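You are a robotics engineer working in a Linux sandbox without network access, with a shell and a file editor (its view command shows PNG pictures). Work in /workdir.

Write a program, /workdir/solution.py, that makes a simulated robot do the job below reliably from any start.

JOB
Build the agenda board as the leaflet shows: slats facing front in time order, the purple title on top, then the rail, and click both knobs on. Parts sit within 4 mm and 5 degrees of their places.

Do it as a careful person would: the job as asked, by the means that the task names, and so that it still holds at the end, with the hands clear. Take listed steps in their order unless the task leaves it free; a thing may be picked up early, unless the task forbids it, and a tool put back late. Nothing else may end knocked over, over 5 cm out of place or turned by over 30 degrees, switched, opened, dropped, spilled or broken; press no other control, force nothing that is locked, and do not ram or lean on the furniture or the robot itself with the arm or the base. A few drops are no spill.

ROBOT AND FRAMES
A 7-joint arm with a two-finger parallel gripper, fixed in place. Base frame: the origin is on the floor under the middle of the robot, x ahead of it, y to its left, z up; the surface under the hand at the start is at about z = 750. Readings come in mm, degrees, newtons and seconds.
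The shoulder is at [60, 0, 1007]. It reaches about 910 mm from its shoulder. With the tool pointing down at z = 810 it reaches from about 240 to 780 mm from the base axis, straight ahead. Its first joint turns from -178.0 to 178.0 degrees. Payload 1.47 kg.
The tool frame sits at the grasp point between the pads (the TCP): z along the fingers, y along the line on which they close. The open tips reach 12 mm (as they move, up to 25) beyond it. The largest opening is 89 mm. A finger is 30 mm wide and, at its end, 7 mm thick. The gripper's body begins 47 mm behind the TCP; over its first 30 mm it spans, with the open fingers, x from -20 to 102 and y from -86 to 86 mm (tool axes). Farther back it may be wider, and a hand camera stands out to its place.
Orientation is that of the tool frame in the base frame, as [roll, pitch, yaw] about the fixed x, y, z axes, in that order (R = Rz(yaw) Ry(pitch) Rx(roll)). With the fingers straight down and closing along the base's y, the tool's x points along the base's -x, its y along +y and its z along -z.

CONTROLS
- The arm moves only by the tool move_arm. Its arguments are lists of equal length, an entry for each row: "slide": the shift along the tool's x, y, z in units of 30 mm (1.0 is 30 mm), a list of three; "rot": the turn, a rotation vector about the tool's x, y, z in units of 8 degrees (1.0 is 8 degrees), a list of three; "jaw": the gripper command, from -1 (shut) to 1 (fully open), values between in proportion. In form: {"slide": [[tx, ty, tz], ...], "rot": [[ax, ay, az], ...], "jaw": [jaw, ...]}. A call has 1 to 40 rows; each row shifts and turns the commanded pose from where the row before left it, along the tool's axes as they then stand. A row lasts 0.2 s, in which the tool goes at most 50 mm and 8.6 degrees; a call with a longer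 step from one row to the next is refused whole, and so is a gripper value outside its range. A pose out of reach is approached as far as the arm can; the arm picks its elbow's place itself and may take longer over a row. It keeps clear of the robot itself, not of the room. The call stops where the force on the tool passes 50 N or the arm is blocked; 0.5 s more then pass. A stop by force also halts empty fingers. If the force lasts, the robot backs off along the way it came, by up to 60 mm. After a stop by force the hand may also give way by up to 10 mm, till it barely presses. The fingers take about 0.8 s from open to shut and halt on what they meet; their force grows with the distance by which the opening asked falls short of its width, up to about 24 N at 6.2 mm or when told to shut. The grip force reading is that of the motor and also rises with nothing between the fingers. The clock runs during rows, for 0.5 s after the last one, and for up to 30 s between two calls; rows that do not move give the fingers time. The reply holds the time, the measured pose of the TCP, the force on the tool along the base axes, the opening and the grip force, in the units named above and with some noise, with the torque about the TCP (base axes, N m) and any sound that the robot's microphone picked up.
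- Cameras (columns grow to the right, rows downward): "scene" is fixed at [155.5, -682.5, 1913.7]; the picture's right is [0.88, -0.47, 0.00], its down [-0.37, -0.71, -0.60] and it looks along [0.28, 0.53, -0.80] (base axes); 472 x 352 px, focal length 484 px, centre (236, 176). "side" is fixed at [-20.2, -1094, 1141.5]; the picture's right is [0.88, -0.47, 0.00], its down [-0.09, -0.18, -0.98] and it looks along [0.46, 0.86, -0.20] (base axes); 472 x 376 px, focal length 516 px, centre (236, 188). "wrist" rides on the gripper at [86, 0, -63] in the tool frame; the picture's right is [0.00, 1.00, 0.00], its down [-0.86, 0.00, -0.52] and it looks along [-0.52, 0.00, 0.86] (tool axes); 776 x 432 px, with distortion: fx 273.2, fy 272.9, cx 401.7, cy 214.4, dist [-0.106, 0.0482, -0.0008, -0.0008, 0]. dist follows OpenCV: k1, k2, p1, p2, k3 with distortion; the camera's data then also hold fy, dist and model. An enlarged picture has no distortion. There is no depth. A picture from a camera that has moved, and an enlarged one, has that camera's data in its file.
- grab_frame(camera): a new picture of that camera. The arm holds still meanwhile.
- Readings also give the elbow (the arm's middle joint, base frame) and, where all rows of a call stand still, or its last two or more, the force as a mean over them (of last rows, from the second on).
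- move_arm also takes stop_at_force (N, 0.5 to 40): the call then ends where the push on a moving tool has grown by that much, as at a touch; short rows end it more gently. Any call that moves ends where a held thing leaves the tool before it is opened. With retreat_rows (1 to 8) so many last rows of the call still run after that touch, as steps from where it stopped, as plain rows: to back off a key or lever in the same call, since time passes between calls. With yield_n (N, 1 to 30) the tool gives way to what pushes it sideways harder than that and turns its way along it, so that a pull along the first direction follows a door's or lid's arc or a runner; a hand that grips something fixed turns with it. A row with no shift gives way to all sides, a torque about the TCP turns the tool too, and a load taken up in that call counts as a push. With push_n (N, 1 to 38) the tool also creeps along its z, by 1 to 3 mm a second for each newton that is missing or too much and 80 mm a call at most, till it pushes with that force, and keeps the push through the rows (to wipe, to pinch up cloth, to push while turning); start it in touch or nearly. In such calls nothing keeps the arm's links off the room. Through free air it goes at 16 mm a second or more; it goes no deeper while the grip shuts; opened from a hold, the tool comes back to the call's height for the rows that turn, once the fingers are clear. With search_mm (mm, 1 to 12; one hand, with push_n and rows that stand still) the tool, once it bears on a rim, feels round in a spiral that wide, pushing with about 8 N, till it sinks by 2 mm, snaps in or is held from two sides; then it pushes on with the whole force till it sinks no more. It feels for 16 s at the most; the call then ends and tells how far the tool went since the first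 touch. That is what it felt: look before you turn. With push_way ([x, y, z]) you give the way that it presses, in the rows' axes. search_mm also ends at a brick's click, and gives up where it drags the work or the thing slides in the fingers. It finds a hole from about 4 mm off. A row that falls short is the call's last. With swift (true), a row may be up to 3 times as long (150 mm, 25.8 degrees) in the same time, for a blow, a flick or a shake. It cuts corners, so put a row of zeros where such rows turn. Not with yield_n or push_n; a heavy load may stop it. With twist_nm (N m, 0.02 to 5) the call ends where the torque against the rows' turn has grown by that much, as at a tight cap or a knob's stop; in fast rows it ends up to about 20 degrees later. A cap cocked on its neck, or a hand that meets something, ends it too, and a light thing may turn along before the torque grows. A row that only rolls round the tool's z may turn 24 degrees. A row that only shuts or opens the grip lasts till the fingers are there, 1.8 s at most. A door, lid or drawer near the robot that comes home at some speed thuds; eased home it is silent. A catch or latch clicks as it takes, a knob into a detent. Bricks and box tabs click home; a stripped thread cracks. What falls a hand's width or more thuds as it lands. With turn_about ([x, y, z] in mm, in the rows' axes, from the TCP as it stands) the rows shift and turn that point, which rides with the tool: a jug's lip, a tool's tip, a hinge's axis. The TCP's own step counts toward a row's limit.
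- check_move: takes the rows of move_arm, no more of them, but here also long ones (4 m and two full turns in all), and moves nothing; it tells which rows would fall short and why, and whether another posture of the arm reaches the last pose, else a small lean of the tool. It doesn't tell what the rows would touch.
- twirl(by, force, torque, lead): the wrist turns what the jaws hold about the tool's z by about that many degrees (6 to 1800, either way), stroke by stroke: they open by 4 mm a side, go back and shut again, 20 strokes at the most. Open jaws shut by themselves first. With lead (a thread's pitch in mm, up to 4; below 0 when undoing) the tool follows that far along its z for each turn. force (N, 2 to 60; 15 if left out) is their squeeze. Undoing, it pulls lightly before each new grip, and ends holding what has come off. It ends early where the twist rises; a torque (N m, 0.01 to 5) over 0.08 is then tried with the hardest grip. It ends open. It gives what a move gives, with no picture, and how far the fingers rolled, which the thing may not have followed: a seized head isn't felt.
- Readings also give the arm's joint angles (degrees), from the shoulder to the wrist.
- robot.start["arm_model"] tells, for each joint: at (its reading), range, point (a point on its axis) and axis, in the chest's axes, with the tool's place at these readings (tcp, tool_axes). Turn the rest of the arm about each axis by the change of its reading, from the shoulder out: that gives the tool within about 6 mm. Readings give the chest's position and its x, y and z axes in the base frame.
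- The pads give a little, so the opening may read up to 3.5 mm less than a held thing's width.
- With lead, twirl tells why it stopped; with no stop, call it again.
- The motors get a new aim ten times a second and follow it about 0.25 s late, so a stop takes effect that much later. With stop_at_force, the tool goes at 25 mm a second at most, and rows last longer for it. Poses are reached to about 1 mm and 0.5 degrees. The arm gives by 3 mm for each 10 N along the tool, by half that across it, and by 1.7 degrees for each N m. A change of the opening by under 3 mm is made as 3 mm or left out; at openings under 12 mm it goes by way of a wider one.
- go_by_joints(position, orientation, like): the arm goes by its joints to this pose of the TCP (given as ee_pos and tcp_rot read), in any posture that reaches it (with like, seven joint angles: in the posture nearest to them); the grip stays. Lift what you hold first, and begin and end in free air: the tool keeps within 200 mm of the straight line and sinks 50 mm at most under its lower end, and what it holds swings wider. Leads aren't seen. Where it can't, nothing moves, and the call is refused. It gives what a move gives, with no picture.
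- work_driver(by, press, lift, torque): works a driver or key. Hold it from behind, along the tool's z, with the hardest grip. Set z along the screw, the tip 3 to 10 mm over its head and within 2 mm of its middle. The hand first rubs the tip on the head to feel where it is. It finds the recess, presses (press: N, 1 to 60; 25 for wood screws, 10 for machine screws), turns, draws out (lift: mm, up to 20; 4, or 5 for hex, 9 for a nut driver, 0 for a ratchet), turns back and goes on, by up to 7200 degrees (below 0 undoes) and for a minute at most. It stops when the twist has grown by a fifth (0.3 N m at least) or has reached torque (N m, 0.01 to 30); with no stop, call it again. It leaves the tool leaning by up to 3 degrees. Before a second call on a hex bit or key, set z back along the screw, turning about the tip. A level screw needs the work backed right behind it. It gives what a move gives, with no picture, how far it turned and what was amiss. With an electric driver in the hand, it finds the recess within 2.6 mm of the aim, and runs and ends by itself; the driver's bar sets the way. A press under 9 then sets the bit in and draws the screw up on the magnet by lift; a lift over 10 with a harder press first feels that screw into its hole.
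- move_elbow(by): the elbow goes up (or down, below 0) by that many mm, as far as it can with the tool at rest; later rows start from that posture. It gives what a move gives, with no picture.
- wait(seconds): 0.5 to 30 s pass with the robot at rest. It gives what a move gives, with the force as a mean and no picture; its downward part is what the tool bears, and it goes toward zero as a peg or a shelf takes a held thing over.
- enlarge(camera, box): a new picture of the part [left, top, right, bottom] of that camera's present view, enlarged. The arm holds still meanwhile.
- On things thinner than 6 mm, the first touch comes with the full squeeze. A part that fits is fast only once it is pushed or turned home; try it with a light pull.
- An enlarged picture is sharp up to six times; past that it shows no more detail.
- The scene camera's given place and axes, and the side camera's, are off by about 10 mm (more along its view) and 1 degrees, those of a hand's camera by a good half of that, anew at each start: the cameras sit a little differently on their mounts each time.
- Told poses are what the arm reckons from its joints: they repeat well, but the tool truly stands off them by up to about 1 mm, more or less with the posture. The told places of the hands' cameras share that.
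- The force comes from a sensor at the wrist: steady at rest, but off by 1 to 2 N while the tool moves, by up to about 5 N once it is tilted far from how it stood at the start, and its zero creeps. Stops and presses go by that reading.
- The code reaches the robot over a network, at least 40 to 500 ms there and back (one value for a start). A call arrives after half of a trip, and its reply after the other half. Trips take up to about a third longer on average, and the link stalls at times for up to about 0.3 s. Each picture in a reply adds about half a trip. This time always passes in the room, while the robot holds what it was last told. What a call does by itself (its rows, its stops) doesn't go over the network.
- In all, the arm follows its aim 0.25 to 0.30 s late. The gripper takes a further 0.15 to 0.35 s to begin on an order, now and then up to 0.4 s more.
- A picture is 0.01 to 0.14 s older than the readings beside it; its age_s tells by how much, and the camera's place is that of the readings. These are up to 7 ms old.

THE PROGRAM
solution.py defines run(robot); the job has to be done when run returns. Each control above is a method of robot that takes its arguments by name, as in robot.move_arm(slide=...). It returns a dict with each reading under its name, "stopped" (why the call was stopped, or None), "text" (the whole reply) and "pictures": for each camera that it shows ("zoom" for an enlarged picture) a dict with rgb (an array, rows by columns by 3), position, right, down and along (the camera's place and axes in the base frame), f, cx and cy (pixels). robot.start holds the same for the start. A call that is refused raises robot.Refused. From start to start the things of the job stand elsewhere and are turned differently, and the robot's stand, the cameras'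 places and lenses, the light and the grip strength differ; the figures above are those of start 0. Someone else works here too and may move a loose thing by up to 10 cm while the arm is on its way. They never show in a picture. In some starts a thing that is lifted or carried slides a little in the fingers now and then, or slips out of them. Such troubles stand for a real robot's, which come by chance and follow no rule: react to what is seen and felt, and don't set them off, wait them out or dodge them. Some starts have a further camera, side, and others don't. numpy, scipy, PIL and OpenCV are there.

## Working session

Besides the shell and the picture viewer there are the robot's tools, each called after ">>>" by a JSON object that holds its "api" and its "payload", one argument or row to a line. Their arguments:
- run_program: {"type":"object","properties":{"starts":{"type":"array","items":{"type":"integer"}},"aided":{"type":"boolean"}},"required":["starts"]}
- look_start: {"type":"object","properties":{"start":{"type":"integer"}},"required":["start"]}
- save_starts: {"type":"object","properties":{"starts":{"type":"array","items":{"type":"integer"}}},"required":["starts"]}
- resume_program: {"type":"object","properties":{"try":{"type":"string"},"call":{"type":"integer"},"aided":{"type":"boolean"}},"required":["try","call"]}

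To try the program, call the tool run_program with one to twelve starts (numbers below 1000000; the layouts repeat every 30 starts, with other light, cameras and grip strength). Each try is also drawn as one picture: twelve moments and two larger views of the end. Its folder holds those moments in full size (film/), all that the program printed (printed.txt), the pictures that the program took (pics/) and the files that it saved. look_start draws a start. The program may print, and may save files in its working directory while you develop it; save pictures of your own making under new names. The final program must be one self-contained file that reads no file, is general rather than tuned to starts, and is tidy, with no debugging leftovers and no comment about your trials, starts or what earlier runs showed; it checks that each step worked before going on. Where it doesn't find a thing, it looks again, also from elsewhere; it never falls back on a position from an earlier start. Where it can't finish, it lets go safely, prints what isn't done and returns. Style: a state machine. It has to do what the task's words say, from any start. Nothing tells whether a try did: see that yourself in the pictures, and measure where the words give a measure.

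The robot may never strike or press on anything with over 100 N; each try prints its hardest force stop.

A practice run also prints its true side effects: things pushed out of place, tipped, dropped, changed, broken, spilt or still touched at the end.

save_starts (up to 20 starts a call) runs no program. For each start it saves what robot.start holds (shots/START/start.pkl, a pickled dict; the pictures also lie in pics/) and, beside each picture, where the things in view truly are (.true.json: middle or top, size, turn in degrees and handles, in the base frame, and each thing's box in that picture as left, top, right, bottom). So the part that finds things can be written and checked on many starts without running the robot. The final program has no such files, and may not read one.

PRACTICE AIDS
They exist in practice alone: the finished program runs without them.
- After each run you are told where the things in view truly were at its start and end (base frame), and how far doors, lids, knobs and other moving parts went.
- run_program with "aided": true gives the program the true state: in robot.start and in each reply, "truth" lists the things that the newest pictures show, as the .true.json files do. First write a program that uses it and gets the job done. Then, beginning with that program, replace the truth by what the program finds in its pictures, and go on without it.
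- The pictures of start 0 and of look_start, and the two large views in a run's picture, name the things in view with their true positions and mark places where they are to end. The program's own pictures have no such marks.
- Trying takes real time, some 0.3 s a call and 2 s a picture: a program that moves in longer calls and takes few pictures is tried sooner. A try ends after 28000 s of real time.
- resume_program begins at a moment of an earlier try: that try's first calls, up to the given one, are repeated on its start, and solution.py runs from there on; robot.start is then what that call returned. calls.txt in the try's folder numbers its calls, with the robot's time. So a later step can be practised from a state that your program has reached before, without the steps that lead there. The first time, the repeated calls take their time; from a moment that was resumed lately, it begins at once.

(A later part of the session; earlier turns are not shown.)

```bash
cd /workdir; cat src/f_grasps.py src/g_builder.py | head -420
```

```text
# -------------------------------------------------------------------------------- grasps

REGRASP_COST = 5.0
FREE_LEAN = 8.0


@dataclass(eq=False)
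class Grasp:
    frame: np.ndarray       # the tool's pose in the part's frame
    stance: np.ndarray      # the part's pose in which the grasp comes from above
    onto: np.ndarray        # the stance into which the part can be turned in this grasp
    tilt: float             # the tool's tilt from straight down in that stance
    width: float            # the part's width between the fingers
    opening: float          # the opening with which the fingers come and go
    hover: float            # the rise of the tool at which the fingers are clear of the part
    cost: float
    feel: float = 0.0       # how much deeper the fingers go unless they touch the ground
    lean: float = 0.0       # the angle by which the closing fingers tip the part in its holder

    def tipped(self, at):
        """The pose that the part at `at` takes when the fingers have closed on it."""
        return at @ pose((0, 0, SLOT_DEPTH), (self.lean, 0, 0)) @ level(z=-SLOT_DEPTH)

    def misfit(self, at):
        """A cost for how far the part at `at` is from the stance that the grasp is meant for."""
        upright = 1.0 if on_its_side(at @ self.frame) else (at @ inv(self.stance))[2, 2]
        return 10 * (1 - upright) if upright > 0.7 else np.inf


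def lowest_tip(tool):
    """The lowest corner of the shut fingertips."""
    return min(mapped(tool, [(-15, 0, FINGER_REACH), (15, 0, FINGER_REACH)]), key=lambda tip: tip[2])


def grasp(shape, heading, tilt, offset, lowest, width, play, cost, stance=UPRIGHT, onto=UPRIGHT, **details):
    """A grasp `offset` mm toward the camera, with the fingers' lowest corner at height `lowest`
    and an opening that is by `play` wider than the part."""
    tool = aimed(offset * toward(heading), heading, tilt)
    frame = inv(stance) @ raised(tool, lowest - lowest_tip(tool)[2])
    hover = shape.heights(stance)[1] - lowest + 9
    return Grasp(frame, stance, onto, tilt, width, width + play, hover, cost, **details)


def slat_grasps(styles):
    """Grasps from either end. A slat has play in its slot, so a far one can be taken leaning;
    beyond FREE_LEAN it may wedge."""
    return [grasp(SLAT, heading, tilt, offset, 3 + abs(lean) / 4, 5, 13 + abs(lean) / 4,
                  cost + (lean / 6) ** 2 + 2 * max(0, abs(lean) - FREE_LEAN), lean=lean)
            for heading in (0, 180) for tilt, offset, cost in styles
            for lean in (0, 4, -4, 8, -8, 11, -11, 14, -14, 16, -16, 19, -19)]


def fallen_slat_grasps():
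    """Grasps in which a slat is laid on the posts' tops, where the fingers get at its faces."""
    by_edges = [grasp(SLAT, heading, tilt, offset, 4, 24, play, 2 * REGRASP_COST + cost + abs(offset) / 30,
                      stance, feel=8)
                for stance in FLAT_SLATS for heading in (0, 180) for offset in (0, 45, -45, 70, -70, 85, -85)
                for tilt, play, cost in ((0, 12, 0.5), (15, 12, 0), (30, 12, 1), (15, 7, 1))]
    return by_edges + [grasp(SLAT, heading, tilt, 8, 3, 5, 13, 2 * REGRASP_COST, UPENDED_SLAT)
                       for heading in (0, 180) for tilt in (10, 20, 35)]


def shifting_grasps(shape, stance, width, cost, headings=(0, 180)):
    """Grasps that only serve to lay a fallen part down in a better place."""
    return [grasp(shape, heading, tilt, 0, 2, width, 14, cost + tilt / 30, stance, stance)
            for heading in headings for tilt in (5, 20, 35)]


def fallen_post_grasps():
    """Grasps in which a lying post is stood up, or else laid down the better way round."""
    for stance, width in zip(LYING_POSTS, (18, 24, 18, 24)):
        for tilt, cost in ((-15, 0), (0, 0.5), (-30, 1)):
            yield grasp(POST, 0, tilt, -8, 1.5, width, 14, REGRASP_COST + cost, stance)
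        yield from shifting_grasps(POST, stance, width, 2 * REGRASP_COST)


def turning_grasps(stance, onto, cost):
    """Grasps that turn a knob from one stance onto another, just clear of the table in both."""
    turn = turn_of(stance @ inv(onto))[1]
    for (heading, sense), tilt in itertools.product(((0, 1), (180, -1)), range(-35, 66, 10)):
        if -35 <= tilt + sense * turn <= 65:
            yield min((grasp(KNOB, heading, tilt, offset, 2, 24.5, 14, cost, stance, onto)
                       for offset in range(-30, 31)),
                      key=lambda grip: abs(lowest_tip(onto @ grip.frame)[2] - 3))


def fallen_knob_grasps():
    """A knob on its head is first laid on its side, and stood up from there."""
    return [*turning_grasps(LYING_KNOB, UPRIGHT, REGRASP_COST),
            *shifting_grasps(KNOB, LYING_KNOB, 25, 2 * REGRASP_COST),
            *shifting_grasps(KNOB, LYING_KNOB, KNOB_HEIGHT, 2 * REGRASP_COST + 2, (90, 270)),
            *turning_grasps(TIPPED_KNOB, LYING_KNOB, 3 * REGRASP_COST),
            *turning_grasps(UPENDED_KNOB, LYING_KNOB, 3 * REGRASP_COST),
            *shifting_grasps(KNOB, UPENDED_KNOB, 25, 4 * REGRASP_COST)]


@dataclass(eq=False)
class Kind:
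    shape: Shape
    grasps: list            # the grasps in which the part can be put into its place
    fetching: list          # those that only serve to bring it to where it is grasped anew
    stances: list           # how it may lie after a fall, each with the span to be searched
    symmetries: tuple       # the turns about its upright axis under which it stays the same
    lift: float             # the rise that takes it clear of where it lay
    peeks: list             # shifts (toward the camera, across, up) at which it and its place show
    play: tuple             # how far it may move between the pads: forward, down and tipping
    doubt: tuple            # how far a lead may be off: along, across and in its turn
    proof: float            # the support with which a picture has to confirm it


POSTS = Kind(
    POST,
    grasps=[grasp(POST, heading, tilt, 0, POST_HEIGHT - 38, width, 16, cost)
            for heading, width in ((0, 18), (90, 24), (180, 18), (270, 24))
            for tilt, cost in ((0, 0.5), (10, 0), (20, 0), (28, 0.5), (35, 1.5))],
    fetching=list(fallen_post_grasps()),
    stances=[*[(level(yaw=yaw), (30, 30, 6, 0, 0, 45)) for yaw in (0, 90, 180, 270)],
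             *[(level(yaw=yaw) @ stance, (40, 18, 14, 12, 10, 7))
               for stance in LYING_POSTS for yaw in (0, 180)]],
    symmetries=(0,), lift=39, peeks=[(-52, 72, 16), (-52, -72, 16), (-40, 0, 16)], play=(10, 22, 12),
    doubt=(30, 30, 24), proof=0.62)
SLATS = Kind(
    SLAT,
    grasps=slat_grasps([(20, 8, 0), (25, 18, 1), (16, 2, 1.5)]),
    fetching=slat_grasps([(8, 0, 0.5), (30, 0, 0.3), (40, 0, 0.8), (30, -40, 1.2)]) + fallen_slat_grasps(),
    stances=[(SLAT.stance(rolled(angle)), (35, 22, 19, 22, 9, 7)) for angle in (0, 45, 90, 135)],
    symmetries=(0,), lift=34, peeks=[(0, 0, 0)], play=(0, 22, 0), doubt=(50, 15, 7), proof=0.45)
RAILS = Kind(
    RAIL,
    grasps=[*[grasp(RAIL, 0, tilt, offset, -10, 22, 18, cost)
              for tilt, offset, cost in ((20, 30, 0), (30, 30, 1), (10, 42, 2))],
            *[grasp(RAIL, 0, tilt, offset, 3, 22, 14, cost, feel=5)
              for tilt, offset, cost in ((30, 12, 8), (20, 26, 8.5))]],
    fetching=[],
    stances=[(RAIL.stance(rolled(angle)), (30, 20, 15, 10, 7, 7)) for angle in (0, 90)],
    symmetries=(0, 180), lift=32, peeks=[(0, 28, 0)], play=(10, 14, 12), doubt=(25, 20, 7), proof=0.45)
KNOBS = Kind(
    KNOB,
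    grasps=[grasp(KNOB, 0, tilt, 0, 2.5, 25, 17, cost)
            for tilt, cost in ((10, 0.5), (20, 0), (30, 1), (38, 3))],
    fetching=[*[grasp(KNOB, 0, tilt, -tilt / 4, 10, 25, 8, 0) for tilt in (0, 15, 30, 45, 55)],
              *fallen_knob_grasps()],
    stances=[*[(stance, (22, 22, 2, 0, 0, 0)) for stance in (UPRIGHT, UPENDED_KNOB)],
             *[(level(yaw=yaw) @ stance, (22, 22, 2, 0, 0, 20))
               for stance in (LYING_KNOB, TIPPED_KNOB) for yaw in range(0, 360, 40)]],
    symmetries=tuple(range(0, 360, 15)), lift=45, peeks=[(-28, 0, 0)], play=(0, 14, 0), doubt=(22, 22, 0),
    proof=0.55)
KINDS = {"post": POSTS, "rail": RAILS, "knob": KNOBS, **dict.fromkeys(SLAT_HUES, SLATS)}


def strain(tools, opening, obstacles, clutter=NOTHING):
    """A cost for tool poses near the arm's limits or near obstacles; infinite if impossible.
    Clutter is known only roughly, so it rules nothing out."""
    spare = spare_reach(tools)
    if spare < 0 or tools[0, 2, 2] > 0.1 or wrist_bend(tools).min() < LEAST_BEND:
        return np.inf
    body = body_boxes(tools, finger_boxes(opening))
    gap = gaps(body, obstacles).min()
    if gap < 2.5:
        return np.inf
    outstretched = max(0.0, tools[0, :3, 2] @ toward(azimuth(tools[0, :3, 3])) - 0.75)
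    squeeze = 12 - gaps(body, clutter, 12.0).min()
    return 30 / (spare + 6) + 20 * outstretched + 8 / gap + squeeze * (0.1 + 0.04 * squeeze)


def repetition(at, failures):
    """A cost for how near a pose is to those that were aimed at in vain."""
    return sum(8 * np.exp(-sum(difference(at, failure)) / 30) for failure in failures)


def easiest(kind, grip, at, rise, obstacles, clutter=NOTHING, failures=NOTHING):
    """Of the poses that are the same to the part as `at`, the one at which the arm has the least
    strain in that grasp, from there to `rise` away; and that strain."""
    def cost(frame):
        misfit, tool = grip.misfit(frame), frame @ grip.frame
        if misfit == np.inf:
            return misfit
        distances = np.linspace(0, max(rise, grip.hover), 2 + int(rise / 50))
        way = np.array([withdrawn(tool, distance) for distance in distances])
        return misfit + strain(way, grip.opening, obstacles, clutter) + repetition(tool, failures)

    poses = [at @ level(yaw=turn) for turn in kind.symmetries]
    costs = [cost(frame) for frame in poses]
    return poses[np.argmin(costs)], min(costs)


# ------------------------------------------------------------------------------- builder

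class State(enum.Enum):
    SURVEY = enum.auto()
    STUDY = enum.auto()
    ORIENT = enum.auto()
    FIND = enum.auto()
    PLAN = enum.auto()
    DRAG = enum.auto()
    PICK = enum.auto()
    GAUGE = enum.auto()
    CARRY = enum.auto()
    INSERT = enum.auto()
    RELEASE = enum.auto()
    CHECK = enum.auto()
    SET_DOWN = enum.auto()
    RECOVER = enum.auto()
    FINISH = enum.auto()
    DONE = enum.auto()


@dataclass(eq=False)
class Step:
    name: str
    seat: np.ndarray        # where the part belongs, in the plinth's frame
    done: bool = False

    @property
    def rise(self):
        """The height above the seat from which the part is put in."""
        top = PLINTH_HEIGHT if self.name == "post" else POST_TOP + PIN_HEIGHT
        return top + 9 - self.seat[2, 3]


@dataclass(eq=False)
class Move:
    """One part's way in one grasp."""
    grasp: Grasp
    source: np.ndarray
    direct: bool            # false where the part is only set down to be grasped anew
    clutter: np.ndarray     # boxes for what stands around the source
    place: np.ndarray = None


def leaflet_steps(plinth):
    """The steps in the leaflet's order; of two like parts the farther one comes first."""
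    seats = sorted(POST_SEATS, key=lambda seat: -norm((plinth @ seat)[:3, 3] - SHOULDER))
    return [*[Step("post", seat) for seat in seats],
            *[Step(name, level(z=PLINTH_HEIGHT + k * SLAT_HEIGHT)) for k, name in enumerate(SLAT_HUES)],
            Step("rail", level(z=POST_TOP)),
            *[Step("knob", seat @ level(PIN_X, 0, POST_HEIGHT + RAIL_HEIGHT)) for seat in seats]]


TABLE_BOX = box((0, 1400), (-1000, 1000), (TABLE - 100, TABLE - 4))
LOW_THINGS = raised(TABLE_BOX, 34)
EYE_HEIGHT, SURVEY_HEIGHT, FARTHEST = 1135.0, 1260.0, 950.0
SURVEY_EYES = [((470, -210), (470, 290)), ((560, -330), (400, 30), (560, 400)),
               ((620, -100), (380, -300), (620, 220), (330, 420))]
STUDY_VIEWS = [((0, -190), 40), ((150, 0), -100), ((0, 190), -40), ((-150, 0), 100)]
NEUTRAL = aimed((450, 50, 1150), 0, 20)
GREATEST_WEIGHT = 2.3       # newtons; a greater load means that the holder comes along
PATIENCE = 10


class Builder:
    """The state machine. Each state is a method that returns the next state."""

    def __init__(self, robot):
        self.arm = Arm(robot)
        self.steps = leaflet_steps(np.eye(4))
        self.plan_view = self.plinth = None
        self.plinth_seen = self.front_known = False
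        self.table_edge = np.inf
        self.leads = {name: [] for name in KINDS}      # where parts are thought to be
        self.loose = {name: [] for name in KINDS}      # measured poses of parts yet to be used
        self.left_at = {}                              # where the hand last let go of a part
        self.astray = set()                            # parts that may lie anywhere, in any way
        self.neighbours = NOTHING                      # boxes of the slats that stand by a fallen part
        self.prints = {}                               # each slat's print as seen upright
        self.move = None
        self.held = None                               # the part's pose in the tool frame
        self.clear_height = 0.0                        # where the last descent began
        self.spread = np.zeros(2)                      # how the posts' tops stand apart beyond plan
        self.surveys = self.setbacks = 0
        self.troubled = None
        self.failures = []                             # poses aimed at in vain in this step

    def run(self):
        state = State.SURVEY
        while state is not State.DONE:
            try:
                state = getattr(self, state.name.lower())()
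            except (Trouble, self.arm.robot.Refused) as trouble:
                print(f"{state.name}: {trouble}")
                self.troubled, self.setbacks = state, self.setbacks + 1
                state = State.RECOVER if self.setbacks < PATIENCE + 3 else State.FINISH

    # What is known

    @property
    def step(self):
        return next((step for step in self.steps if not step.done), None)

    @property
    def kind(self):
        return KINDS[self.step.name]

    @property
    def seat(self):
        return self.plinth @ self.step.seat

    @property
    def cargo(self):
        """The boxes of the held part in the tool frame."""
        return NOTHING if self.held is None else self.held @ self.kind.shape.boxes

    @property
    def front(self):
        return bearing(-self.plinth[:3, 1])

    def offset(self, at):
        """How far the corners of the step's part at that pose are from where they belong."""
        corners = self.kind.shape.corners
        return min(norm(mapped(at @ level(yaw=turn) - self.seat, corners), axis=1).max()
                   for turn in self.kind.symmetries)

    def over_plinth(self, at):
        return (np.abs((inv(self.plinth) @ at)[:2, 3]) < PLINTH.high[:2]).all()

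    def needed(self, name):
        return sum(step.name == name and not step.done for step in self.steps)

    def built(self, plinth):
        """The boxes of the parts that are in place."""
        return np.concatenate([NOTHING, *[plinth @ step.seat @ KINDS[step.name].shape.boxes
                                          for step in self.steps if step.done]])

    def things(self, besides=None):
        """The boxes of the board and of the known loose parts, but for the part at `besides`."""
        if self.plinth is None:
            return NOTHING
        free = max(0, self.needed("post") - (self.held is not None))
        standing = [(PLINTH, self.plinth),
                    *[(KINDS[step.name].shape, self.plinth @ step.seat) for step in self.steps if step.done],
                    *[(POST, at) for at in (self.loose["post"] + self.leads["post"])[:free]]]
        return np.concatenate([self.neighbours, *[at @ shape.boxes for shape, at in standing
                                                  if besides is None or difference(at, besides)[0] > 6]])

    def obstacles(self, floor=TABLE_BOX, besides=None):
        wall = box((0, 1400), (min(self.table_edge + 15, 1000), 1400), (0, 2000))
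        return np.concatenate([[floor, wall], self.things(besides)])

    def travel(self, goal, avoid=NOTHING):
        clutter = NOTHING if self.move is None else self.move.clutter
        self.arm.travel(goal, np.concatenate([self.obstacles(LOW_THINGS), clutter, avoid]), self.cargo)

    def untwist(self):
        """Gives a twisted arm its usual posture back; whether that was needed. A flipped wrist
        is first stretched out, so that the hand swings little as it turns over."""
        twisted, neutral = self.arm.twisted, NEUTRAL
        if self.arm.flipped:
            neutral = NEUTRAL @ pitched(40) @ level(yaw=np.copysign(90, -self.arm.joints[6]))
        if twisted:
            self.travel(neutral)
            self.arm.unfold(neutral)
        return twisted

    # Looking

    def view(self, eye, target, turn=0.0):
        """The tool pose for that view, moved away from the wall where it comes too near."""
        tool = self.arm.overlook(eye, target, turn)
        body = body_boxes(tool[None], finger_boxes(FULL_OPENING))[0]
        leftmost = (body[:, 1, 3] + np.abs(body[:, 1, :3]).sum(axis=1)).max()
        return level(y=min(0.0, self.table_edge - 15 - leftmost)) @ tool

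    def look_at(self, shape, at, margin, way, slant=1.0):
        """A close picture of the shape from a place with a free view, if possible toward `way`;
        after a look in vain, from beside that."""
        if self.troubled in (State.FIND, State.ORIENT):
            way += (0, 25, -25)[self.setbacks % 3]
        points, middle = mapped(at, shape.points[::5]), mapped(at, shape.middle)
        distance = slant * (120 if shape is SLAT else 80)
        eyes = [middle + distance * toward(way + turn) + (EYE_HEIGHT - middle[2]) * UP
                for turn in (0, 35, -35, 70, -70, 110, -110)]
        others = self.things(besides=at)
        hidden = [behind(others, eye, points).mean() + 0.04 * k for k, eye in enumerate(eyes)]
        self.arm.set_opening(FULL_OPENING)
        self.travel(self.view(eyes[np.argmin(hidden)], middle))
        picture = self.arm.close_picture(mapped(at, shape.corners), margin)
        if self.over_plinth(at):
            picture.camera = self.plinth @ inv(self.plinth_in_view()) @ picture.camera
        return picture

    def plinth_in_view(self):
        """The plinth's pose as it seems from where the arm stands, since the camera's told place
        errs with the arm's posture."""
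        picture = self.arm.close_picture(mapped(self.plinth, PLINTH.corners), 12)
        at, support = locate([picture], PLINTH, self.plinth, (7, 7, 4, 0, 0, 0), (5, 5, 2, 0.2, 0.2, 0.3),
                             self.things(besides=self.plinth), tones=self.tones_of("dark"))
        return at if support > 0.6 else self.plinth

    def tones_of(self, look):
        """The function that makes things of that look stand out in a picture, if there is one."""
        if look in ("dark", *SLAT_HUES):
            return lambda picture: look_of(picture.rgb, self.plan_view.colour, look)
        return None

    def coloured(self, picture, at, others):
        """Whether the step's part at that pose stands out by its colour, if it is a slat or a knob."""
        sight, relative = Sight(picture, self.kind.shape, at, others), inv(picture.camera) @ at
        if self.kind is SLATS:
            return sight.contrast(relative, self.tones_of(self.step.name)(picture)) > 0.3
        return self.kind is not KNOBS or sight.darkness(relative, KNOB.middle) > 0.15

    def measure(self, picture, guess, span=(4, 4, 3), turns=(0,)):
        """The exact pose of the step's part near `guess`; None if it doesn't show."""
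        kind, others = self.kind, self.things(besides=guess)
        along, sideways, spin = np.minimum(span, kind.doubt)
        at, support = max((locate([picture], kind.shape, guess @ level(yaw=turn),
                                  (along, sideways, 0, 0, 0, spin), (along, sideways, 0.7, 0.2, 0.2, spin),
                                  others, kind.shape.centre(guess), self.tones_of(self.step.name))
                           for turn in turns), key=lambda result: result[1])
        return at if support > kind.proof and self.coloured(picture, at, others) else None

    def examine(self, lead):
        """Looks closely at a lead; the exact pose of the part there, or None."""
        kind = self.kind
        if kind is not SLATS:
            picture = self.look_at(kind.shape, lead, 35, azimuth(lead[:3, 3]) + 180)
            at = self.measure(picture, lead, kind.doubt, (0, 180) if kind is POSTS else (0,))
            return None if at is None or self.over_plinth(at) else at
```

```bash
cd /workdir; sed -n 232,942p src/g_builder.py
```

```text
            picture = self.look_at(kind.shape, lead, 35, azimuth(lead[:3, 3]) + 180)
            at = self.measure(picture, lead, kind.doubt, (0, 180) if kind is POSTS else (0,))
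            return None if at is None or self.over_plinth(at) else at
        first = None
        for _ in range(2):
            picture = self.look_at(SLAT, lead, 45, bearing(-lead[:3, 1]))
            at = self.measure(picture, lead, kind.doubt)
            if at is None:
                break
            if lettering([picture], at) > 0:
                self.prints[self.step.name] = print_pattern(picture, at)
                return at
            first, lead = at if first is None else first, at @ level(yaw=180)
        return first

    def search(self, lead):
        """Looks at a lead from two sides; the pose of the part there however it lies, or None."""
        kind, shape, tones = self.kind, self.kind.shape, self.tones_of(self.step.name)
        centre = shape.centre(lead)
        pictures = [self.look_at(shape, lead, 50, bearing(side * centre[:3, 1]), 2.8 if kind is KNOBS else 1)
                    for side in (1, -1)]
        self.neighbours = self.standing_slats(pictures)
        others = np.concatenate([self.plinth @ PLINTH.boxes, self.built(self.plinth), self.neighbours])
        ground = raised(centre, shape.heights(lead)[0] - centre[2, 3])
        guesses = [(lead, np.minimum(kind.stances[0][1], 4)),
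                   *[(ground @ stance, sigma) for stance, sigma in kind.stances]]
        best, least = None, kind.proof + 0.1
        for at, sigma in guesses:
            if difference(shape.centre(at), centre)[0] < 30:
                for span in (np.multiply(sigma, (1, 1, 1, 0, 1, 1)), np.minimum(sigma, (3, 3, 3, 20, 2, 2))):
                    at, _ = locate(pictures, shape, at, span, sigma, others, shape.centre(at), tones)
                support = self.support_in(pictures, at, others)
                if support > least and self.has_room(at):
                    best, least = at, support
        return self.right_way_round(best, pictures) if kind is SLATS and best is not None else best

    def has_room(self, at):
        """Whether the step's part can lie at that pose; only a post may reach into the plinth."""
        shape = self.kind.shape
        over_plinth = PLINTH.solids[0].heights(mapped(inv(self.plinth) @ at, shape.points)).max(axis=1).min()
        return (gaps((at @ shape.boxes)[None], self.neighbours)[0] > -3 and shape.heights(at)[0] > TABLE - 4
                and (over_plinth > -5 or self.kind is POSTS))

    def standing_slats(self, pictures):
        """The boxes of the later steps' slats, as far as the pictures show them in their rack."""
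        fits = [locate(pictures, SLAT, lead, (20, 8, 0, 0, 0, 3), (20, 8, 0.7, 2, 0.2, 3),
                       tones=self.tones_of(name))
                for name in filter(self.needed, SLAT_HUES) if name != self.step.name
                for lead in self.leads[name][:1]]
        return np.concatenate([NOTHING, *[at @ SLAT.boxes for at, support in fits if support > 0.55]])

    def support_in(self, pictures, at, others):
        """How well the pictures that have it in view confirm the step's part at that pose. Each
        is fitted on its own, since views from far apart disagree a little."""
        shape = self.kind.shape
        views = [view for view in pictures if view.covered(mapped(at, shape.points), others).mean() < 0.5]
        if not any(self.coloured(view, at, others) for view in views):
            return 0.0
        return np.mean([locate([view], shape, at, (1, 1, 0, 0, 0, 0), (1, 1, 0.5, 0, 0, 0), others,
                               shape.centre(at))[1] for view in views])

    def right_way_round(self, at, pictures):
        """Of the four poses in which a slat fills the same space, the one that agrees best with
        its print and with the way its ends pointed before."""
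        before = self.left_at.get(self.step.name, np.zeros((4, 4)))[:3, 0]
        known = self.prints.get(self.step.name, 0.0)

        def agreement(way):
            likeness = max(0.5, *[(print_pattern(picture, way) * known).sum() for picture in pictures])
            return 4 * lettering(pictures, way) + 10 * likeness + way[:3, 0] @ before + 0.3 * way[2, 2]

        turns = (np.zeros(3), *180 * np.eye(3))
        return max((at @ pose(SLAT.middle, turn) @ pose(-SLAT.middle) for turn in turns), key=agreement)

    def measure_spread(self):
        """Measures the posts' tops, which may lean apart by more than the rail's holes allow."""
        picture = self.look_at(SLAT, raised(self.plinth, POST_TOP - SLAT_HEIGHT), 17, self.front)
        posts = [self.plinth @ seat for seat in POST_SEATS]
        fits = [locate([picture], POST, post, (4, 4, 0, 0, 0, 0), (3, 3, 0, 0.1, 0.1, 0.5),
                       self.things(besides=post), raised(post, POST_HEIGHT)) for post in posts]
        if min(support for _, support in fits) > 0.5:
            right, left = [mapped(at - post, (0, 0, POST_HEIGHT)) for (at, _), post in zip(fits, posts)]
            self.spread = (right - left) @ self.plinth[:3, :2]

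    # The part in the hand

    def between_pads(self):
        """The tool's frame without the grasp's tilt: x along the part, toward the camera."""
        return self.arm.tool @ pitched(-self.move.grasp.tilt)

    def in_front(self, at, depth=np.inf):
        """Points of the step's part at that pose on the camera's side of the fingers, from the
        farthest one to `depth` mm nearer."""
        points = mapped(inv(self.between_pads()) @ at, self.kind.shape.points)
        points = points[points[:, 0] > min(-14, points[:, 0].max() - 14)]
        reach = norm(points, axis=1)
        return mapped(self.between_pads(), points[reach > reach.max() - depth])

    def measure_held(self, also=np.zeros((0, 3)), others=()):
        """Measures how the part sits in the hand: snugly as before, slid and tipped, or as the
        grasp was planned. Returns the picture of its far end, which takes in the points `also`."""
        arm, kind, name = self.arm, self.kind, self.step.name
        expected, pivot = arm.tool @ self.held, self.between_pads()
        pictures = [arm.close_picture(np.vstack([self.in_front(expected, 26), also]), 7)]
        if kind in (POSTS, RAILS):
            pictures.append(arm.close_picture(self.in_front(expected), 10))

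        def fit(guess, span, sigma):
            return locate(pictures, kind.shape, guess, span, sigma, others, pivot, self.tones_of(name))

        forward, sink, tip = kind.play
        snug = (1.2, 1.2, 0, 0, min(tip, 1.2), 0), (1, 1, forward / 10, 0.2, tip / 6, 0.3)
        at, support = fit(expected, *snug)
        unmoved = difference(at @ inv(expected) @ pivot, pivot)[0] < 1.9
        if support < 0.8 or not unmoved:
            slack = (forward, 1.2, sink, 0, tip, 0), (forward / 2, 1, 8, 0.2, tip / 2, 0.3)
            rival = max(fit(expected, *slack), fit(arm.tool @ inv(self.move.grasp.frame), *snug),
                        key=lambda result: result[1])
            if rival[1] > support + 0.12 * unmoved:
                at, support = rival
        if support < 0.45:
            raise Trouble(f"the {name} doesn't show in the hand")
        self.held = inv(arm.tool) @ at
        return pictures[0]

    def barely_held(self):
        """Whether the part has slid so far that the fingers have little left of it."""
        grip = self.move.grasp
        return (grip.stance @ (inv(self.held) - grip.frame))[2, 3] > max(grip.hover - 23, 4)

    def over_source(self):
        return norm((self.arm.tool @ self.held - self.move.source)[:2, 3]) < 8

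    def slipped_out(self):
        return self.held is not None and self.arm.width < self.move.grasp.width / 2 - 1

    def underside(self):
        return mapped(self.arm.tool @ self.held, self.kind.shape.corners)[:, 2].min()

    def keep_height(self, underside):
        """Rises by as much as the held part has sunk below that height."""
        sunk = underside - self.underside()
        if sunk > 3:
            self.arm.rise_to(self.arm.aim[2, 3] + sunk)

    # Finding the things

    def survey(self):
        """Takes wide pictures of the whole table, from other places each time."""
        pictures = []
        self.arm.set_opening(FULL_OPENING)
        for x, y in SURVEY_EYES[self.surveys % len(SURVEY_EYES)]:
            view = self.view(np.array([x, y, SURVEY_HEIGHT]), np.array([x + 110.0, y, TABLE]))
            if not (self.surveys or pictures):
                self.arm.unfold(view)
            self.travel(view)
            pictures.append(self.arm.wide_picture())
        self.plan_view = Survey(pictures, self.built(self.plinth))
        self.table_edge = max(self.plan_view.edge, self.table_edge if self.surveys else 0.0)
        self.surveys += 1
        if not self.plinth_seen:
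            return State.STUDY
        self.spot_parts()
        return State.FIND

    def spotted(self, look, z, *patch):
        """The best few patches of that look that the arm can get to. Black ones on the plinth are
        only its corners."""
        found = [at for at in self.plan_view.spot(look, TABLE + z, *patch) if norm(at[:2, 3]) < FARTHEST]
        return [at for at in found if not self.over_plinth(at)][:4] if look == "black" else found[:3]

    def usual_leads(self, name):
        """Poses of the part as it is laid out, beside the plinth."""
        if name == "post":
            leads = [block @ level(yaw=turn) @ level(-BLOCK_SOCKET_X, 0, HOLDER_FLOOR)
                     for block in self.spotted("wood", 30, 110, 60, 6, 12) for turn in (0, 180)]
        elif name == "rail":
            leads = [raised(at, REST_HEIGHT) for at in self.spotted("metal", 22, 248, 22, 5, 10)]
        elif name == "knob":
            leads = self.spotted("black", 15, 17, 17, 12, 14)
        else:
            leads = [raised(at, HOLDER_FLOOR) @ level(yaw=180 * (at[:2, 1] @ at[:2, 3] < 0))
                     for at in self.spotted(name, 27, 200, 6, 9, 10)]
        return [at for at in leads if not self.over_plinth(at)]

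    def stray_leads(self, name):
        """Poses in which the part may have come to rest after a fall."""
        near = self.left_at.get(name, self.plinth)
        if name == "post":
            leads = [*self.spotted("metal", POST_HEIGHT, 12, 12, 12, 14, near),
                     *[at @ LYING_POSTS[0] for at in self.spotted("metal", 20, 200, 20, 5, 10, near)]]
        elif name == "rail":
            leads = [raised(at, REST_HEIGHT) for at in self.spotted("metal", 14, 248, 22, 8, 10, near)]
        elif name == "knob":
            leads = self.spotted("black", 15, 17, 17, 12, 14, near)
        else:
            leads = [*[raised(at, 17) for at in self.spotted(name, 18, 200, 14, 22, 10, near)],
                     raised(self.plinth, POST_TOP)]
        return [at for at in leads if difference(at, near)[0] < 600]

    def spot_parts(self):
        """Takes leads for the parts that are still needed from the newest survey."""
        for name in filter(self.needed, KINDS):
            known = [self.left_at[name]] if name in self.left_at else []
            strays = self.stray_leads(name) if name in self.astray else []
            self.leads[name] = known + self.loose[name] + strays + self.usual_leads(name)
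            self.loose[name] = []

    def circle_plinth(self, guess):
        """Pictures from all sides with the plinth's pose in each, as far as they show it. The
        places differ from one survey to the next."""
        pictures, sightings = [], []
        for side, turn in STUDY_VIEWS:
            eye = mapped(guess @ level(yaw=25 * (self.surveys - 1)), (*side, EYE_HEIGHT + 10 - TABLE))
            view = self.view(eye, guess[:3, 3], turn)
            self.travel(view)
            if self.untwist():
                self.travel(view)
            span, spin = (28, 4) if sightings else (42, 20)
            picture = self.arm.close_picture(mapped(guess, PLINTH.corners), span + 7)
            fits = [(guess, 0.0)]
            for spans in ((span, span, 16, 0, 0, spin), (10, 10, 24, 0, 0, 2)):
                fits.append(locate([picture], PLINTH, fits[-1][0], spans, (20, 20, 12, 1, 1, 12),
                                   self.built(guess), tones=self.tones_of("dark")))
            at, support = max(fits, key=lambda fit: fit[1])
            if support < 0.6:
                break
            pictures, sightings = pictures + [picture], sightings + [at]
            guess = mean_level(sightings)
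        return pictures, sightings

    def study(self):
        """Measures the plinth and calibrates the camera."""
        begun = self.steps[0].done
        for guess in [self.plinth] * begun + self.spotted("dark", 22, 270, 110, 6, 14):
            pictures, sightings = self.circle_plinth(guess)
            if len(pictures) == len(STUDY_VIEWS):
                mount, plinth, support = calibrate(pictures, sightings, self.built(sightings[0]))
                if support > 0.7:
                    break
        else:
            raise Trouble("the plinth was not found")
        self.arm.mount = mount
        for picture in pictures + self.plan_view.pictures:
            picture.camera = picture.told @ mount
        if not begun:
            self.steps = leaflet_steps(plinth)
        elif plinth[:3, 0] @ self.plinth[:3, 0] < 0:
            plinth = plinth @ level(yaw=180)
        self.plinth, self.plinth_seen = plinth, True
        self.plan_view = Survey(self.plan_view.pictures, self.built(self.plinth))
        self.spot_parts()
        return State.FIND

    def orient(self):
        """Tells the board's front by the lettering on the plinth, now that no post can hide it."""
        ways = [self.plinth, self.plinth @ level(yaw=180)]
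        pictures = [self.look_at(PLINTH, way, 12, bearing(-way[:3, 1]), 2.6) for way in ways]
        scores = [lettering(pictures, way, PLINTH_FACE, 0.12) for way in ways]
        if np.ptp(scores) < 0.8:
            raise Trouble("the plinth's front doesn't show")
        self.plinth, self.front_known = ways[np.argmax(scores)], True
        self.steps[len(POST_SEATS):] = leaflet_steps(self.plinth)[len(POST_SEATS):]
        return State.FIND

    def find(self):
        """Measures the next part; of the posts both, since either may go first."""
        self.untwist()
        if self.kind is SLATS and not self.front_known:
            return State.ORIENT
        if self.kind is RAILS:
            self.measure_spread()
        name = self.step.name
        leads, loose = self.leads[name], self.loose[name]
        used = [self.plinth @ step.seat for step in self.steps if step.done and step.name == name]
        while leads and len(loose) < (self.needed(name) if name == "post" else 1):
            at = self.search(leads[0]) if name in self.astray else self.examine(leads[0])
            leads.pop(0)
            if at is not None and all(difference(at, other)[0] > 15 for other in loose + used):
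< truncated lines 280-420 >
...r = inv(arm.tool) @ goal
        self.held = pose(error[:3, 3] * (1, 0, 1), turn_of(error) * (0, 1, 0)) @ inv(grip.frame)
        self.loose[name] = [at for at in self.loose[name] if difference(at, source)[0] > 12]
        lifted = arm.slide(raised(arm.aim, lift), step=5, stop_at_force=12)
        if not (lifted and arm.load - unladen < GREATEST_WEIGHT) and not self.slipped_out():
            self.lower(source, beyond=0)
            self.let_go(source)
            raise Trouble(f"the {name} did not come free")
        return State.GAUGE

    def gauge(self):
        """Looks at the part in the hand, and lifts it further if it has slid down."""
        if self.slipped_out():
            raise Trouble(f"the {self.step.name} slipped out")
        underside = self.underside()
        self.measure_held()
        self.keep_height(underside)
        return State.CARRY if self.move.direct and not self.barely_held() else State.SET_DOWN

    def carry(self):
        """Takes the part to just above its place, a little aside so that the place shows."""
        move, grip = self.move, self.move.grasp
        if max(difference(inv(self.held), grip.frame)) > 4:
            grip = replace(grip, frame=inv(self.held))
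        move.place, cost = self.placing(grip)
        if cost == np.inf:
            move.direct = False
            return State.SET_DOWN
        goal = raised(move.place, self.step.rise) @ inv(self.held)
        self.travel(self.beside(goal))
        self.clear_height = goal[2, 3]
        return State.INSERT

    def beside(self, goal):
        """The goal shifted by the first of the part's peeks for which there is room."""
        axes = level(yaw=heading_of(goal))[:3, :3]
        axes[:, 1] *= np.sign(axes[:, 1] @ (SHOULDER - goal[:3, 3]))
        for peek in self.kind.peeks:
            tools = pose(axes @ peek) @ goal[None]
            if spare_reach(tools) > 0 and gaps(body_boxes(tools, self.cargo), self.things())[0] > 20:
                break
        return within_reach(tools[0])

    def align(self):
        """Measures the held part and its place in one picture; returns the place."""
        arm, place, underside = self.arm, self.move.place, self.underside()
        ahead = place[:3, 3] + 20 * toward(heading_of(arm.tool))
        post = min((self.plinth @ seat for seat in POST_SEATS), key=lambda at: norm(at[:2, 3] - ahead[:2]))
        points = mapped(post, box_corners((-12, 12), (-9, 9), (POST_HEIGHT, POST.high[2])))
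        landmarks = [(POST, post, 5)]
        if self.kind is POSTS:
            points = mapped(place, box_corners((-30, 30), (-56, 56), (12,)))
            landmarks = [(PLINTH, self.plinth, 5)]
        elif self.kind is RAILS:
            midway = np.sign((inv(self.plinth) @ post)[0, 3]) * -self.spread / 2
            skew = np.degrees(self.spread[1] / (2 * HOLE_X))
            place = self.plinth @ level(*midway, 0, skew) @ inv(self.plinth) @ place
        elif self.kind is KNOBS:
            landmarks = [(RAIL, raised(self.plinth, POST_TOP), 5), (POST, post, 1.2)]
        picture = self.measure_held(points)
        if self.barely_held():
            raise Trouble(f"the {self.step.name} has slid in the fingers")
        middle, shift = points.mean(axis=0), np.eye(4)
        for shape, anchor, span in landmarks:
            others = [*arm.tool @ self.cargo,
                      *shift @ (NOTHING if shape is PLINTH else self.things(besides=anchor))]
            at, support = locate([picture], shape, shift @ anchor, (span, span, 0, 0, 0, 0),
                                 (span, span, span / 7, 0.1, 0.1, span / 10), others, shift @ level(*middle))
            if support > 0.45:
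                shift = pose(mapped(at @ inv(anchor), middle) - middle)
            elif shape is landmarks[0][0]:
                self.plinth_seen = self.troubled is not State.INSERT
                raise Trouble("the board doesn't show where it was")
        self.keep_height(underside)
        return shift @ place

    def insert(self):
        """Puts the part into its place."""
        place = self.align()
        seated = self.thread_slat(place) if self.kind is SLATS else self.feel_in(place)
        if not seated:
            raise Trouble(f"the {self.step.name} stopped short of its place")
        if self.kind is KNOBS:
            self.click()
        return State.RELEASE

    def approach(self, *goals):
        if not self.arm.slide(*goals, step=5, stop_at_force=4):
            raise Trouble(f"the {self.step.name} was stopped above its place")

    def feel_in(self, place):
        """Lowers the part; if it stops on a rim, tries again a little to each side."""
        arm, above = self.arm, raised(place, self.step.rise - 5) @ inv(self.held)
        self.approach(raised(above, 5), above)
        arm.settle(above, self.held[:3, 3])
        above, aside = arm.aim, 2.2 if self.kind is KNOBS else 1.4
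        for turn in (0, 180, 90, 270):
            if self.lower(place):
                return True
            if above[2, 3] - arm.tool[2, 3] > 11:
                return False
            arm.slide(above, pose(aside * toward(heading_of(above) + turn)) @ above, step=5)
        return self.lower(place)

    def thread_slat(self, place):
        """Dips the end below the camera into its groove, pushes it home there to make room,
        then lets the other end in and lowers the slat."""
        arm = self.arm
        side = np.sign(place[:3, 0] @ toward(heading_of(arm.tool)))
        corner = level(side * SLAT.high[0])
        mouth = raised(place, POST_TOP + TABLE - place[2, 3]) @ corner
        start, dipped, home, flat, threaded = [
            mouth @ level(side * forward, 0, height) @ pitched(side * pitch) @ inv(self.held @ corner)
            for forward, height, pitch in ((-3, 4, 8), (-3, -6, 8), (0, -6, 8), (0.7, -9, 0), (0, -13, 0))]

        def glide(origin, *goals):
            return arm.slide(*arm.aim @ inv(origin) @ goals, step=2, stop_at_force=3.5)

        self.approach(start)
        arm.settle(start, (self.held @ corner)[:3, 3])
        if not glide(start, dipped):
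            return False
        glide(dipped, home)
        glide(home, flat, threaded)
        return (arm.tool @ self.held)[2, 3] < mouth[2, 3] - 7.5 and self.lower(place)

    def lower(self, place, beyond=2.0):
        """Lowers the part until it rests; whether it has gone all the way down. A slat may hang
        lower in the fingers than a picture of its thin edge tells."""
        arm, seated = self.arm, (place @ inv(self.held))[2, 3]
        for force, allowed in ((5, 2.5), (9, 14 if self.kind is SLATS else 7)):
            arm.slide(raised(arm.aim, seated - arm.tool[2, 3] - beyond), step=5, stop_at_force=force)
            if self.slipped_out():
                raise Trouble(f"the {self.step.name} slipped out")
            if arm.tool[2, 3] - seated < allowed:
                return True
        return False

    def click(self):
        """Presses the knob home, harder if no click is heard."""
        arm = self.arm
        arm.sounds = ""
        for force in (19, 32):
            if arm.slide(raised(arm.aim, -force - 3), step=2, stop_at_force=force):
                arm.slide(raised(arm.aim, arm.tool[2, 3] - arm.aim[2, 3]), step=4)
            if "snap" in arm.sounds:
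                return
        raise Trouble("the knob did not click")

    def let_go(self, at, height=0.0):
        """Opens the fingers and takes them clear of the part, which is then thought to be at
        `at`, and up to that height at least."""
        arm, grip, name = self.arm, self.move.grasp, self.step.name
        arm.set_opening(grip.opening)
        self.held, self.left_at[name] = None, at
        self.leads[name].insert(0, at)
        arm.leave(max(height, arm.aim[2, 3] + grip.hover, self.kind.shape.heights(at)[1] + 38))

    def release(self):
        """Lets go, once a picture shows that the part has not tipped in the fingers."""
        arm = self.arm
        if self.kind in (POSTS, RAILS):
            self.measure_held(others=self.things())
            if (arm.tool @ self.held)[2, 2] < np.cos(np.radians(3.5 if self.kind is POSTS else 2.0)):
                raise Trouble(f"the {self.step.name} has tipped on its way in")
        self.let_go(self.move.place, arm.aim[2, 3] + self.step.rise)
        return State.CHECK

    def check(self):
        """Looks at the board from the front: the part has to show in its place. If the very
        first one doesn't, the plinth is measured anew."""
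        name = self.step.name
        sightings = (self.measure(self.look_at(self.kind.shape, self.seat, 15, self.front + turn), self.seat)
                     for turn in (0, 45, -45))
        if not any(at is not None and (self.kind is KNOBS or self.offset(at) < 4) for at in sightings):
            self.astray.add(name)
            self.plinth_seen = self.steps[0].done
            raise Trouble(f"the {name} doesn't show in its place")
        self.leads[name].pop(0)
        return self.next_step()

    def next_step(self):
        self.left_at.pop(self.step.name, None)
        self.step.done = True
        self.setbacks, self.troubled, self.failures, self.neighbours = 0, None, [], NOTHING
        return State.FINISH if self.step is None else State.FIND

    # Grasping anew

    def table_places(self, stance):
        """Poses of the held part in that stance on bare spots of the table, each with a cost."""
        spots = [spot for spot in itertools.product(range(380, 621, 40), range(-360, 361, 40))
                 if all(norm(failure[:2, 3] - spot) > 60 for failure in self.failures)]
        grounds = np.array([level(*spot, TABLE, yaw) for spot in spots for yaw in range(0, 360, 30)])
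        cube = box_corners((-1, 1), (-1, 1), (-1, 1))
        points = mapped(stance, np.vstack([self.kind.shape.points[::12],
                                           *[mapped(part, cube) for part in inv(self.held) @ HAND_BODY]]))
        outlines = np.array([mapped(ground, points[points[:, 2] < 45]) for ground in grounds])
        return [(200 / room + difference(ground, self.plinth)[0] / 300, ground @ stance)
                for ground, room in zip(grounds, self.plan_view.clearance(outlines).min(axis=1)) if room > 25]

    def best_resting_place(self):
        """The place from which the held part is best grasped anew: on the table, or for a slat
        flat on the posts' tops, where the fingers get at its faces."""
        kind, held_by = self.kind, replace(self.move.grasp, frame=inv(self.held))
        obstacles, prospects = self.obstacles(), self.prospects()
        groups = [(self.table_places(stance), [prospect for prospect in prospects
                                               if np.allclose(prospect[1].stance, stance)])
                  for stance in np.unique([held_by.onto, held_by.stance], axis=0)]
        if kind is SLATS:
            groups.append(([(8.0, self.plinth @ level(0, 0, POST_TOP, yaw) @ stance)
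                            for yaw in (0, 180) for stance in FLAT_SLATS], prospects))
        best, least = None, np.inf
        for places, onward in sorted(groups, key=lambda group: group[1][0][0]):
            for cost, place in sorted(places, key=lambda option: option[0]):
                if cost + onward[0][0] + 2.5 > least:
                    break
                grip = replace(held_by, stance=place)
                place, strained = easiest(kind, grip, place, kind.lift + 15, obstacles)
                if strained < np.inf:
                    further, move = self.best_move(place, onward, least=least - cost - strained)
                    if move is not None:
                        best, least = place, cost + strained + further
        if best is None:
            raise Trouble(f"there is no place to lay the {self.step.name} down")
        return best

    def set_down(self):
        """Lays the part down to grasp it anew, or puts it back if it is still over where it was."""
        arm, place = self.arm, self.move.source
        beside_board = self.offset(place) > 60
        still_there = self.over_source() and (self.move.direct or self.barely_held())
        if not (beside_board and still_there):
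            if not (beside_board and self.kind is RAILS):
                place = self.best_resting_place()
            self.travel(raised(place, self.kind.lift + 15) @ inv(self.held))
            with contextlib.suppress(Trouble):
                self.gauge()
        self.clear_height = arm.aim[2, 3]
        self.approach(raised(place, self.kind.lift) @ inv(self.held))
        if not self.lower(place, beyond=8):
            self.failures.append(place)
            raise Trouble(f"the {self.step.name} can't be set down there")
        self.let_go(place)
        self.setbacks += 1
        return self.next_try()

    # When something goes wrong

    def next_try(self, survey=False):
        if self.setbacks > PATIENCE:
            return State.FINISH
        name = self.step.name
        if survey or not (self.plinth_seen and self.leads[name] + self.loose[name]):
            return State.SURVEY
        self.leads[name][:0], self.loose[name] = self.loose[name], []
        return State.FIND

    def recover(self):
        """Draws the hand back and takes the step up again where that makes sense."""
        arm, move = self.arm, self.move
        if self.slipped_out():
            at_board = self.troubled in (State.INSERT, State.RELEASE)
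            below = raised(arm.tool @ self.held, TABLE - self.underside())
            fallen = move.place if at_board else move.source if self.over_source() else below
            self.astray.add(self.step.name)
            self.let_go(fallen, self.clear_height)
            return State.CHECK if at_board and self.kind is not KNOBS else self.next_try(survey=True)
        if self.troubled in (State.PICK, State.GAUGE):
            self.failures.append(move.grasp.tipped(move.source) @ move.grasp.frame)
        if self.held is None:
            arm.set_opening(max(arm.opening, 0 if move is None else move.grasp.opening))
            arm.leave(self.clear_height)
            return self.next_try()
        arm.rise_to(self.clear_height)
        hopeless = self.troubled is State.GAUGE or arm.flipped or not self.plinth_seen
        return State.SET_DOWN if hopeless or self.setbacks % 3 == 0 else State.GAUGE

    def finish(self):
        """Leaves the hand empty and clear, and tells what is not done."""
        arm, missing = self.arm, [step.name for step in self.steps if not step.done]
        print("Not done: " + ", ".join(missing) if missing else "The agenda board is built.")
        with contextlib.suppress(arm.robot.Refused):
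            if self.held is not None:
                arm.slide(raised(arm.aim, TABLE - self.underside()), step=5, stop_at_force=5)
                self.let_go(arm.tool @ self.held)
            arm.rise_to(TABLE + POST_TOP + 80)
        return State.DONE


def run(robot):
    Builder(robot).run()
```

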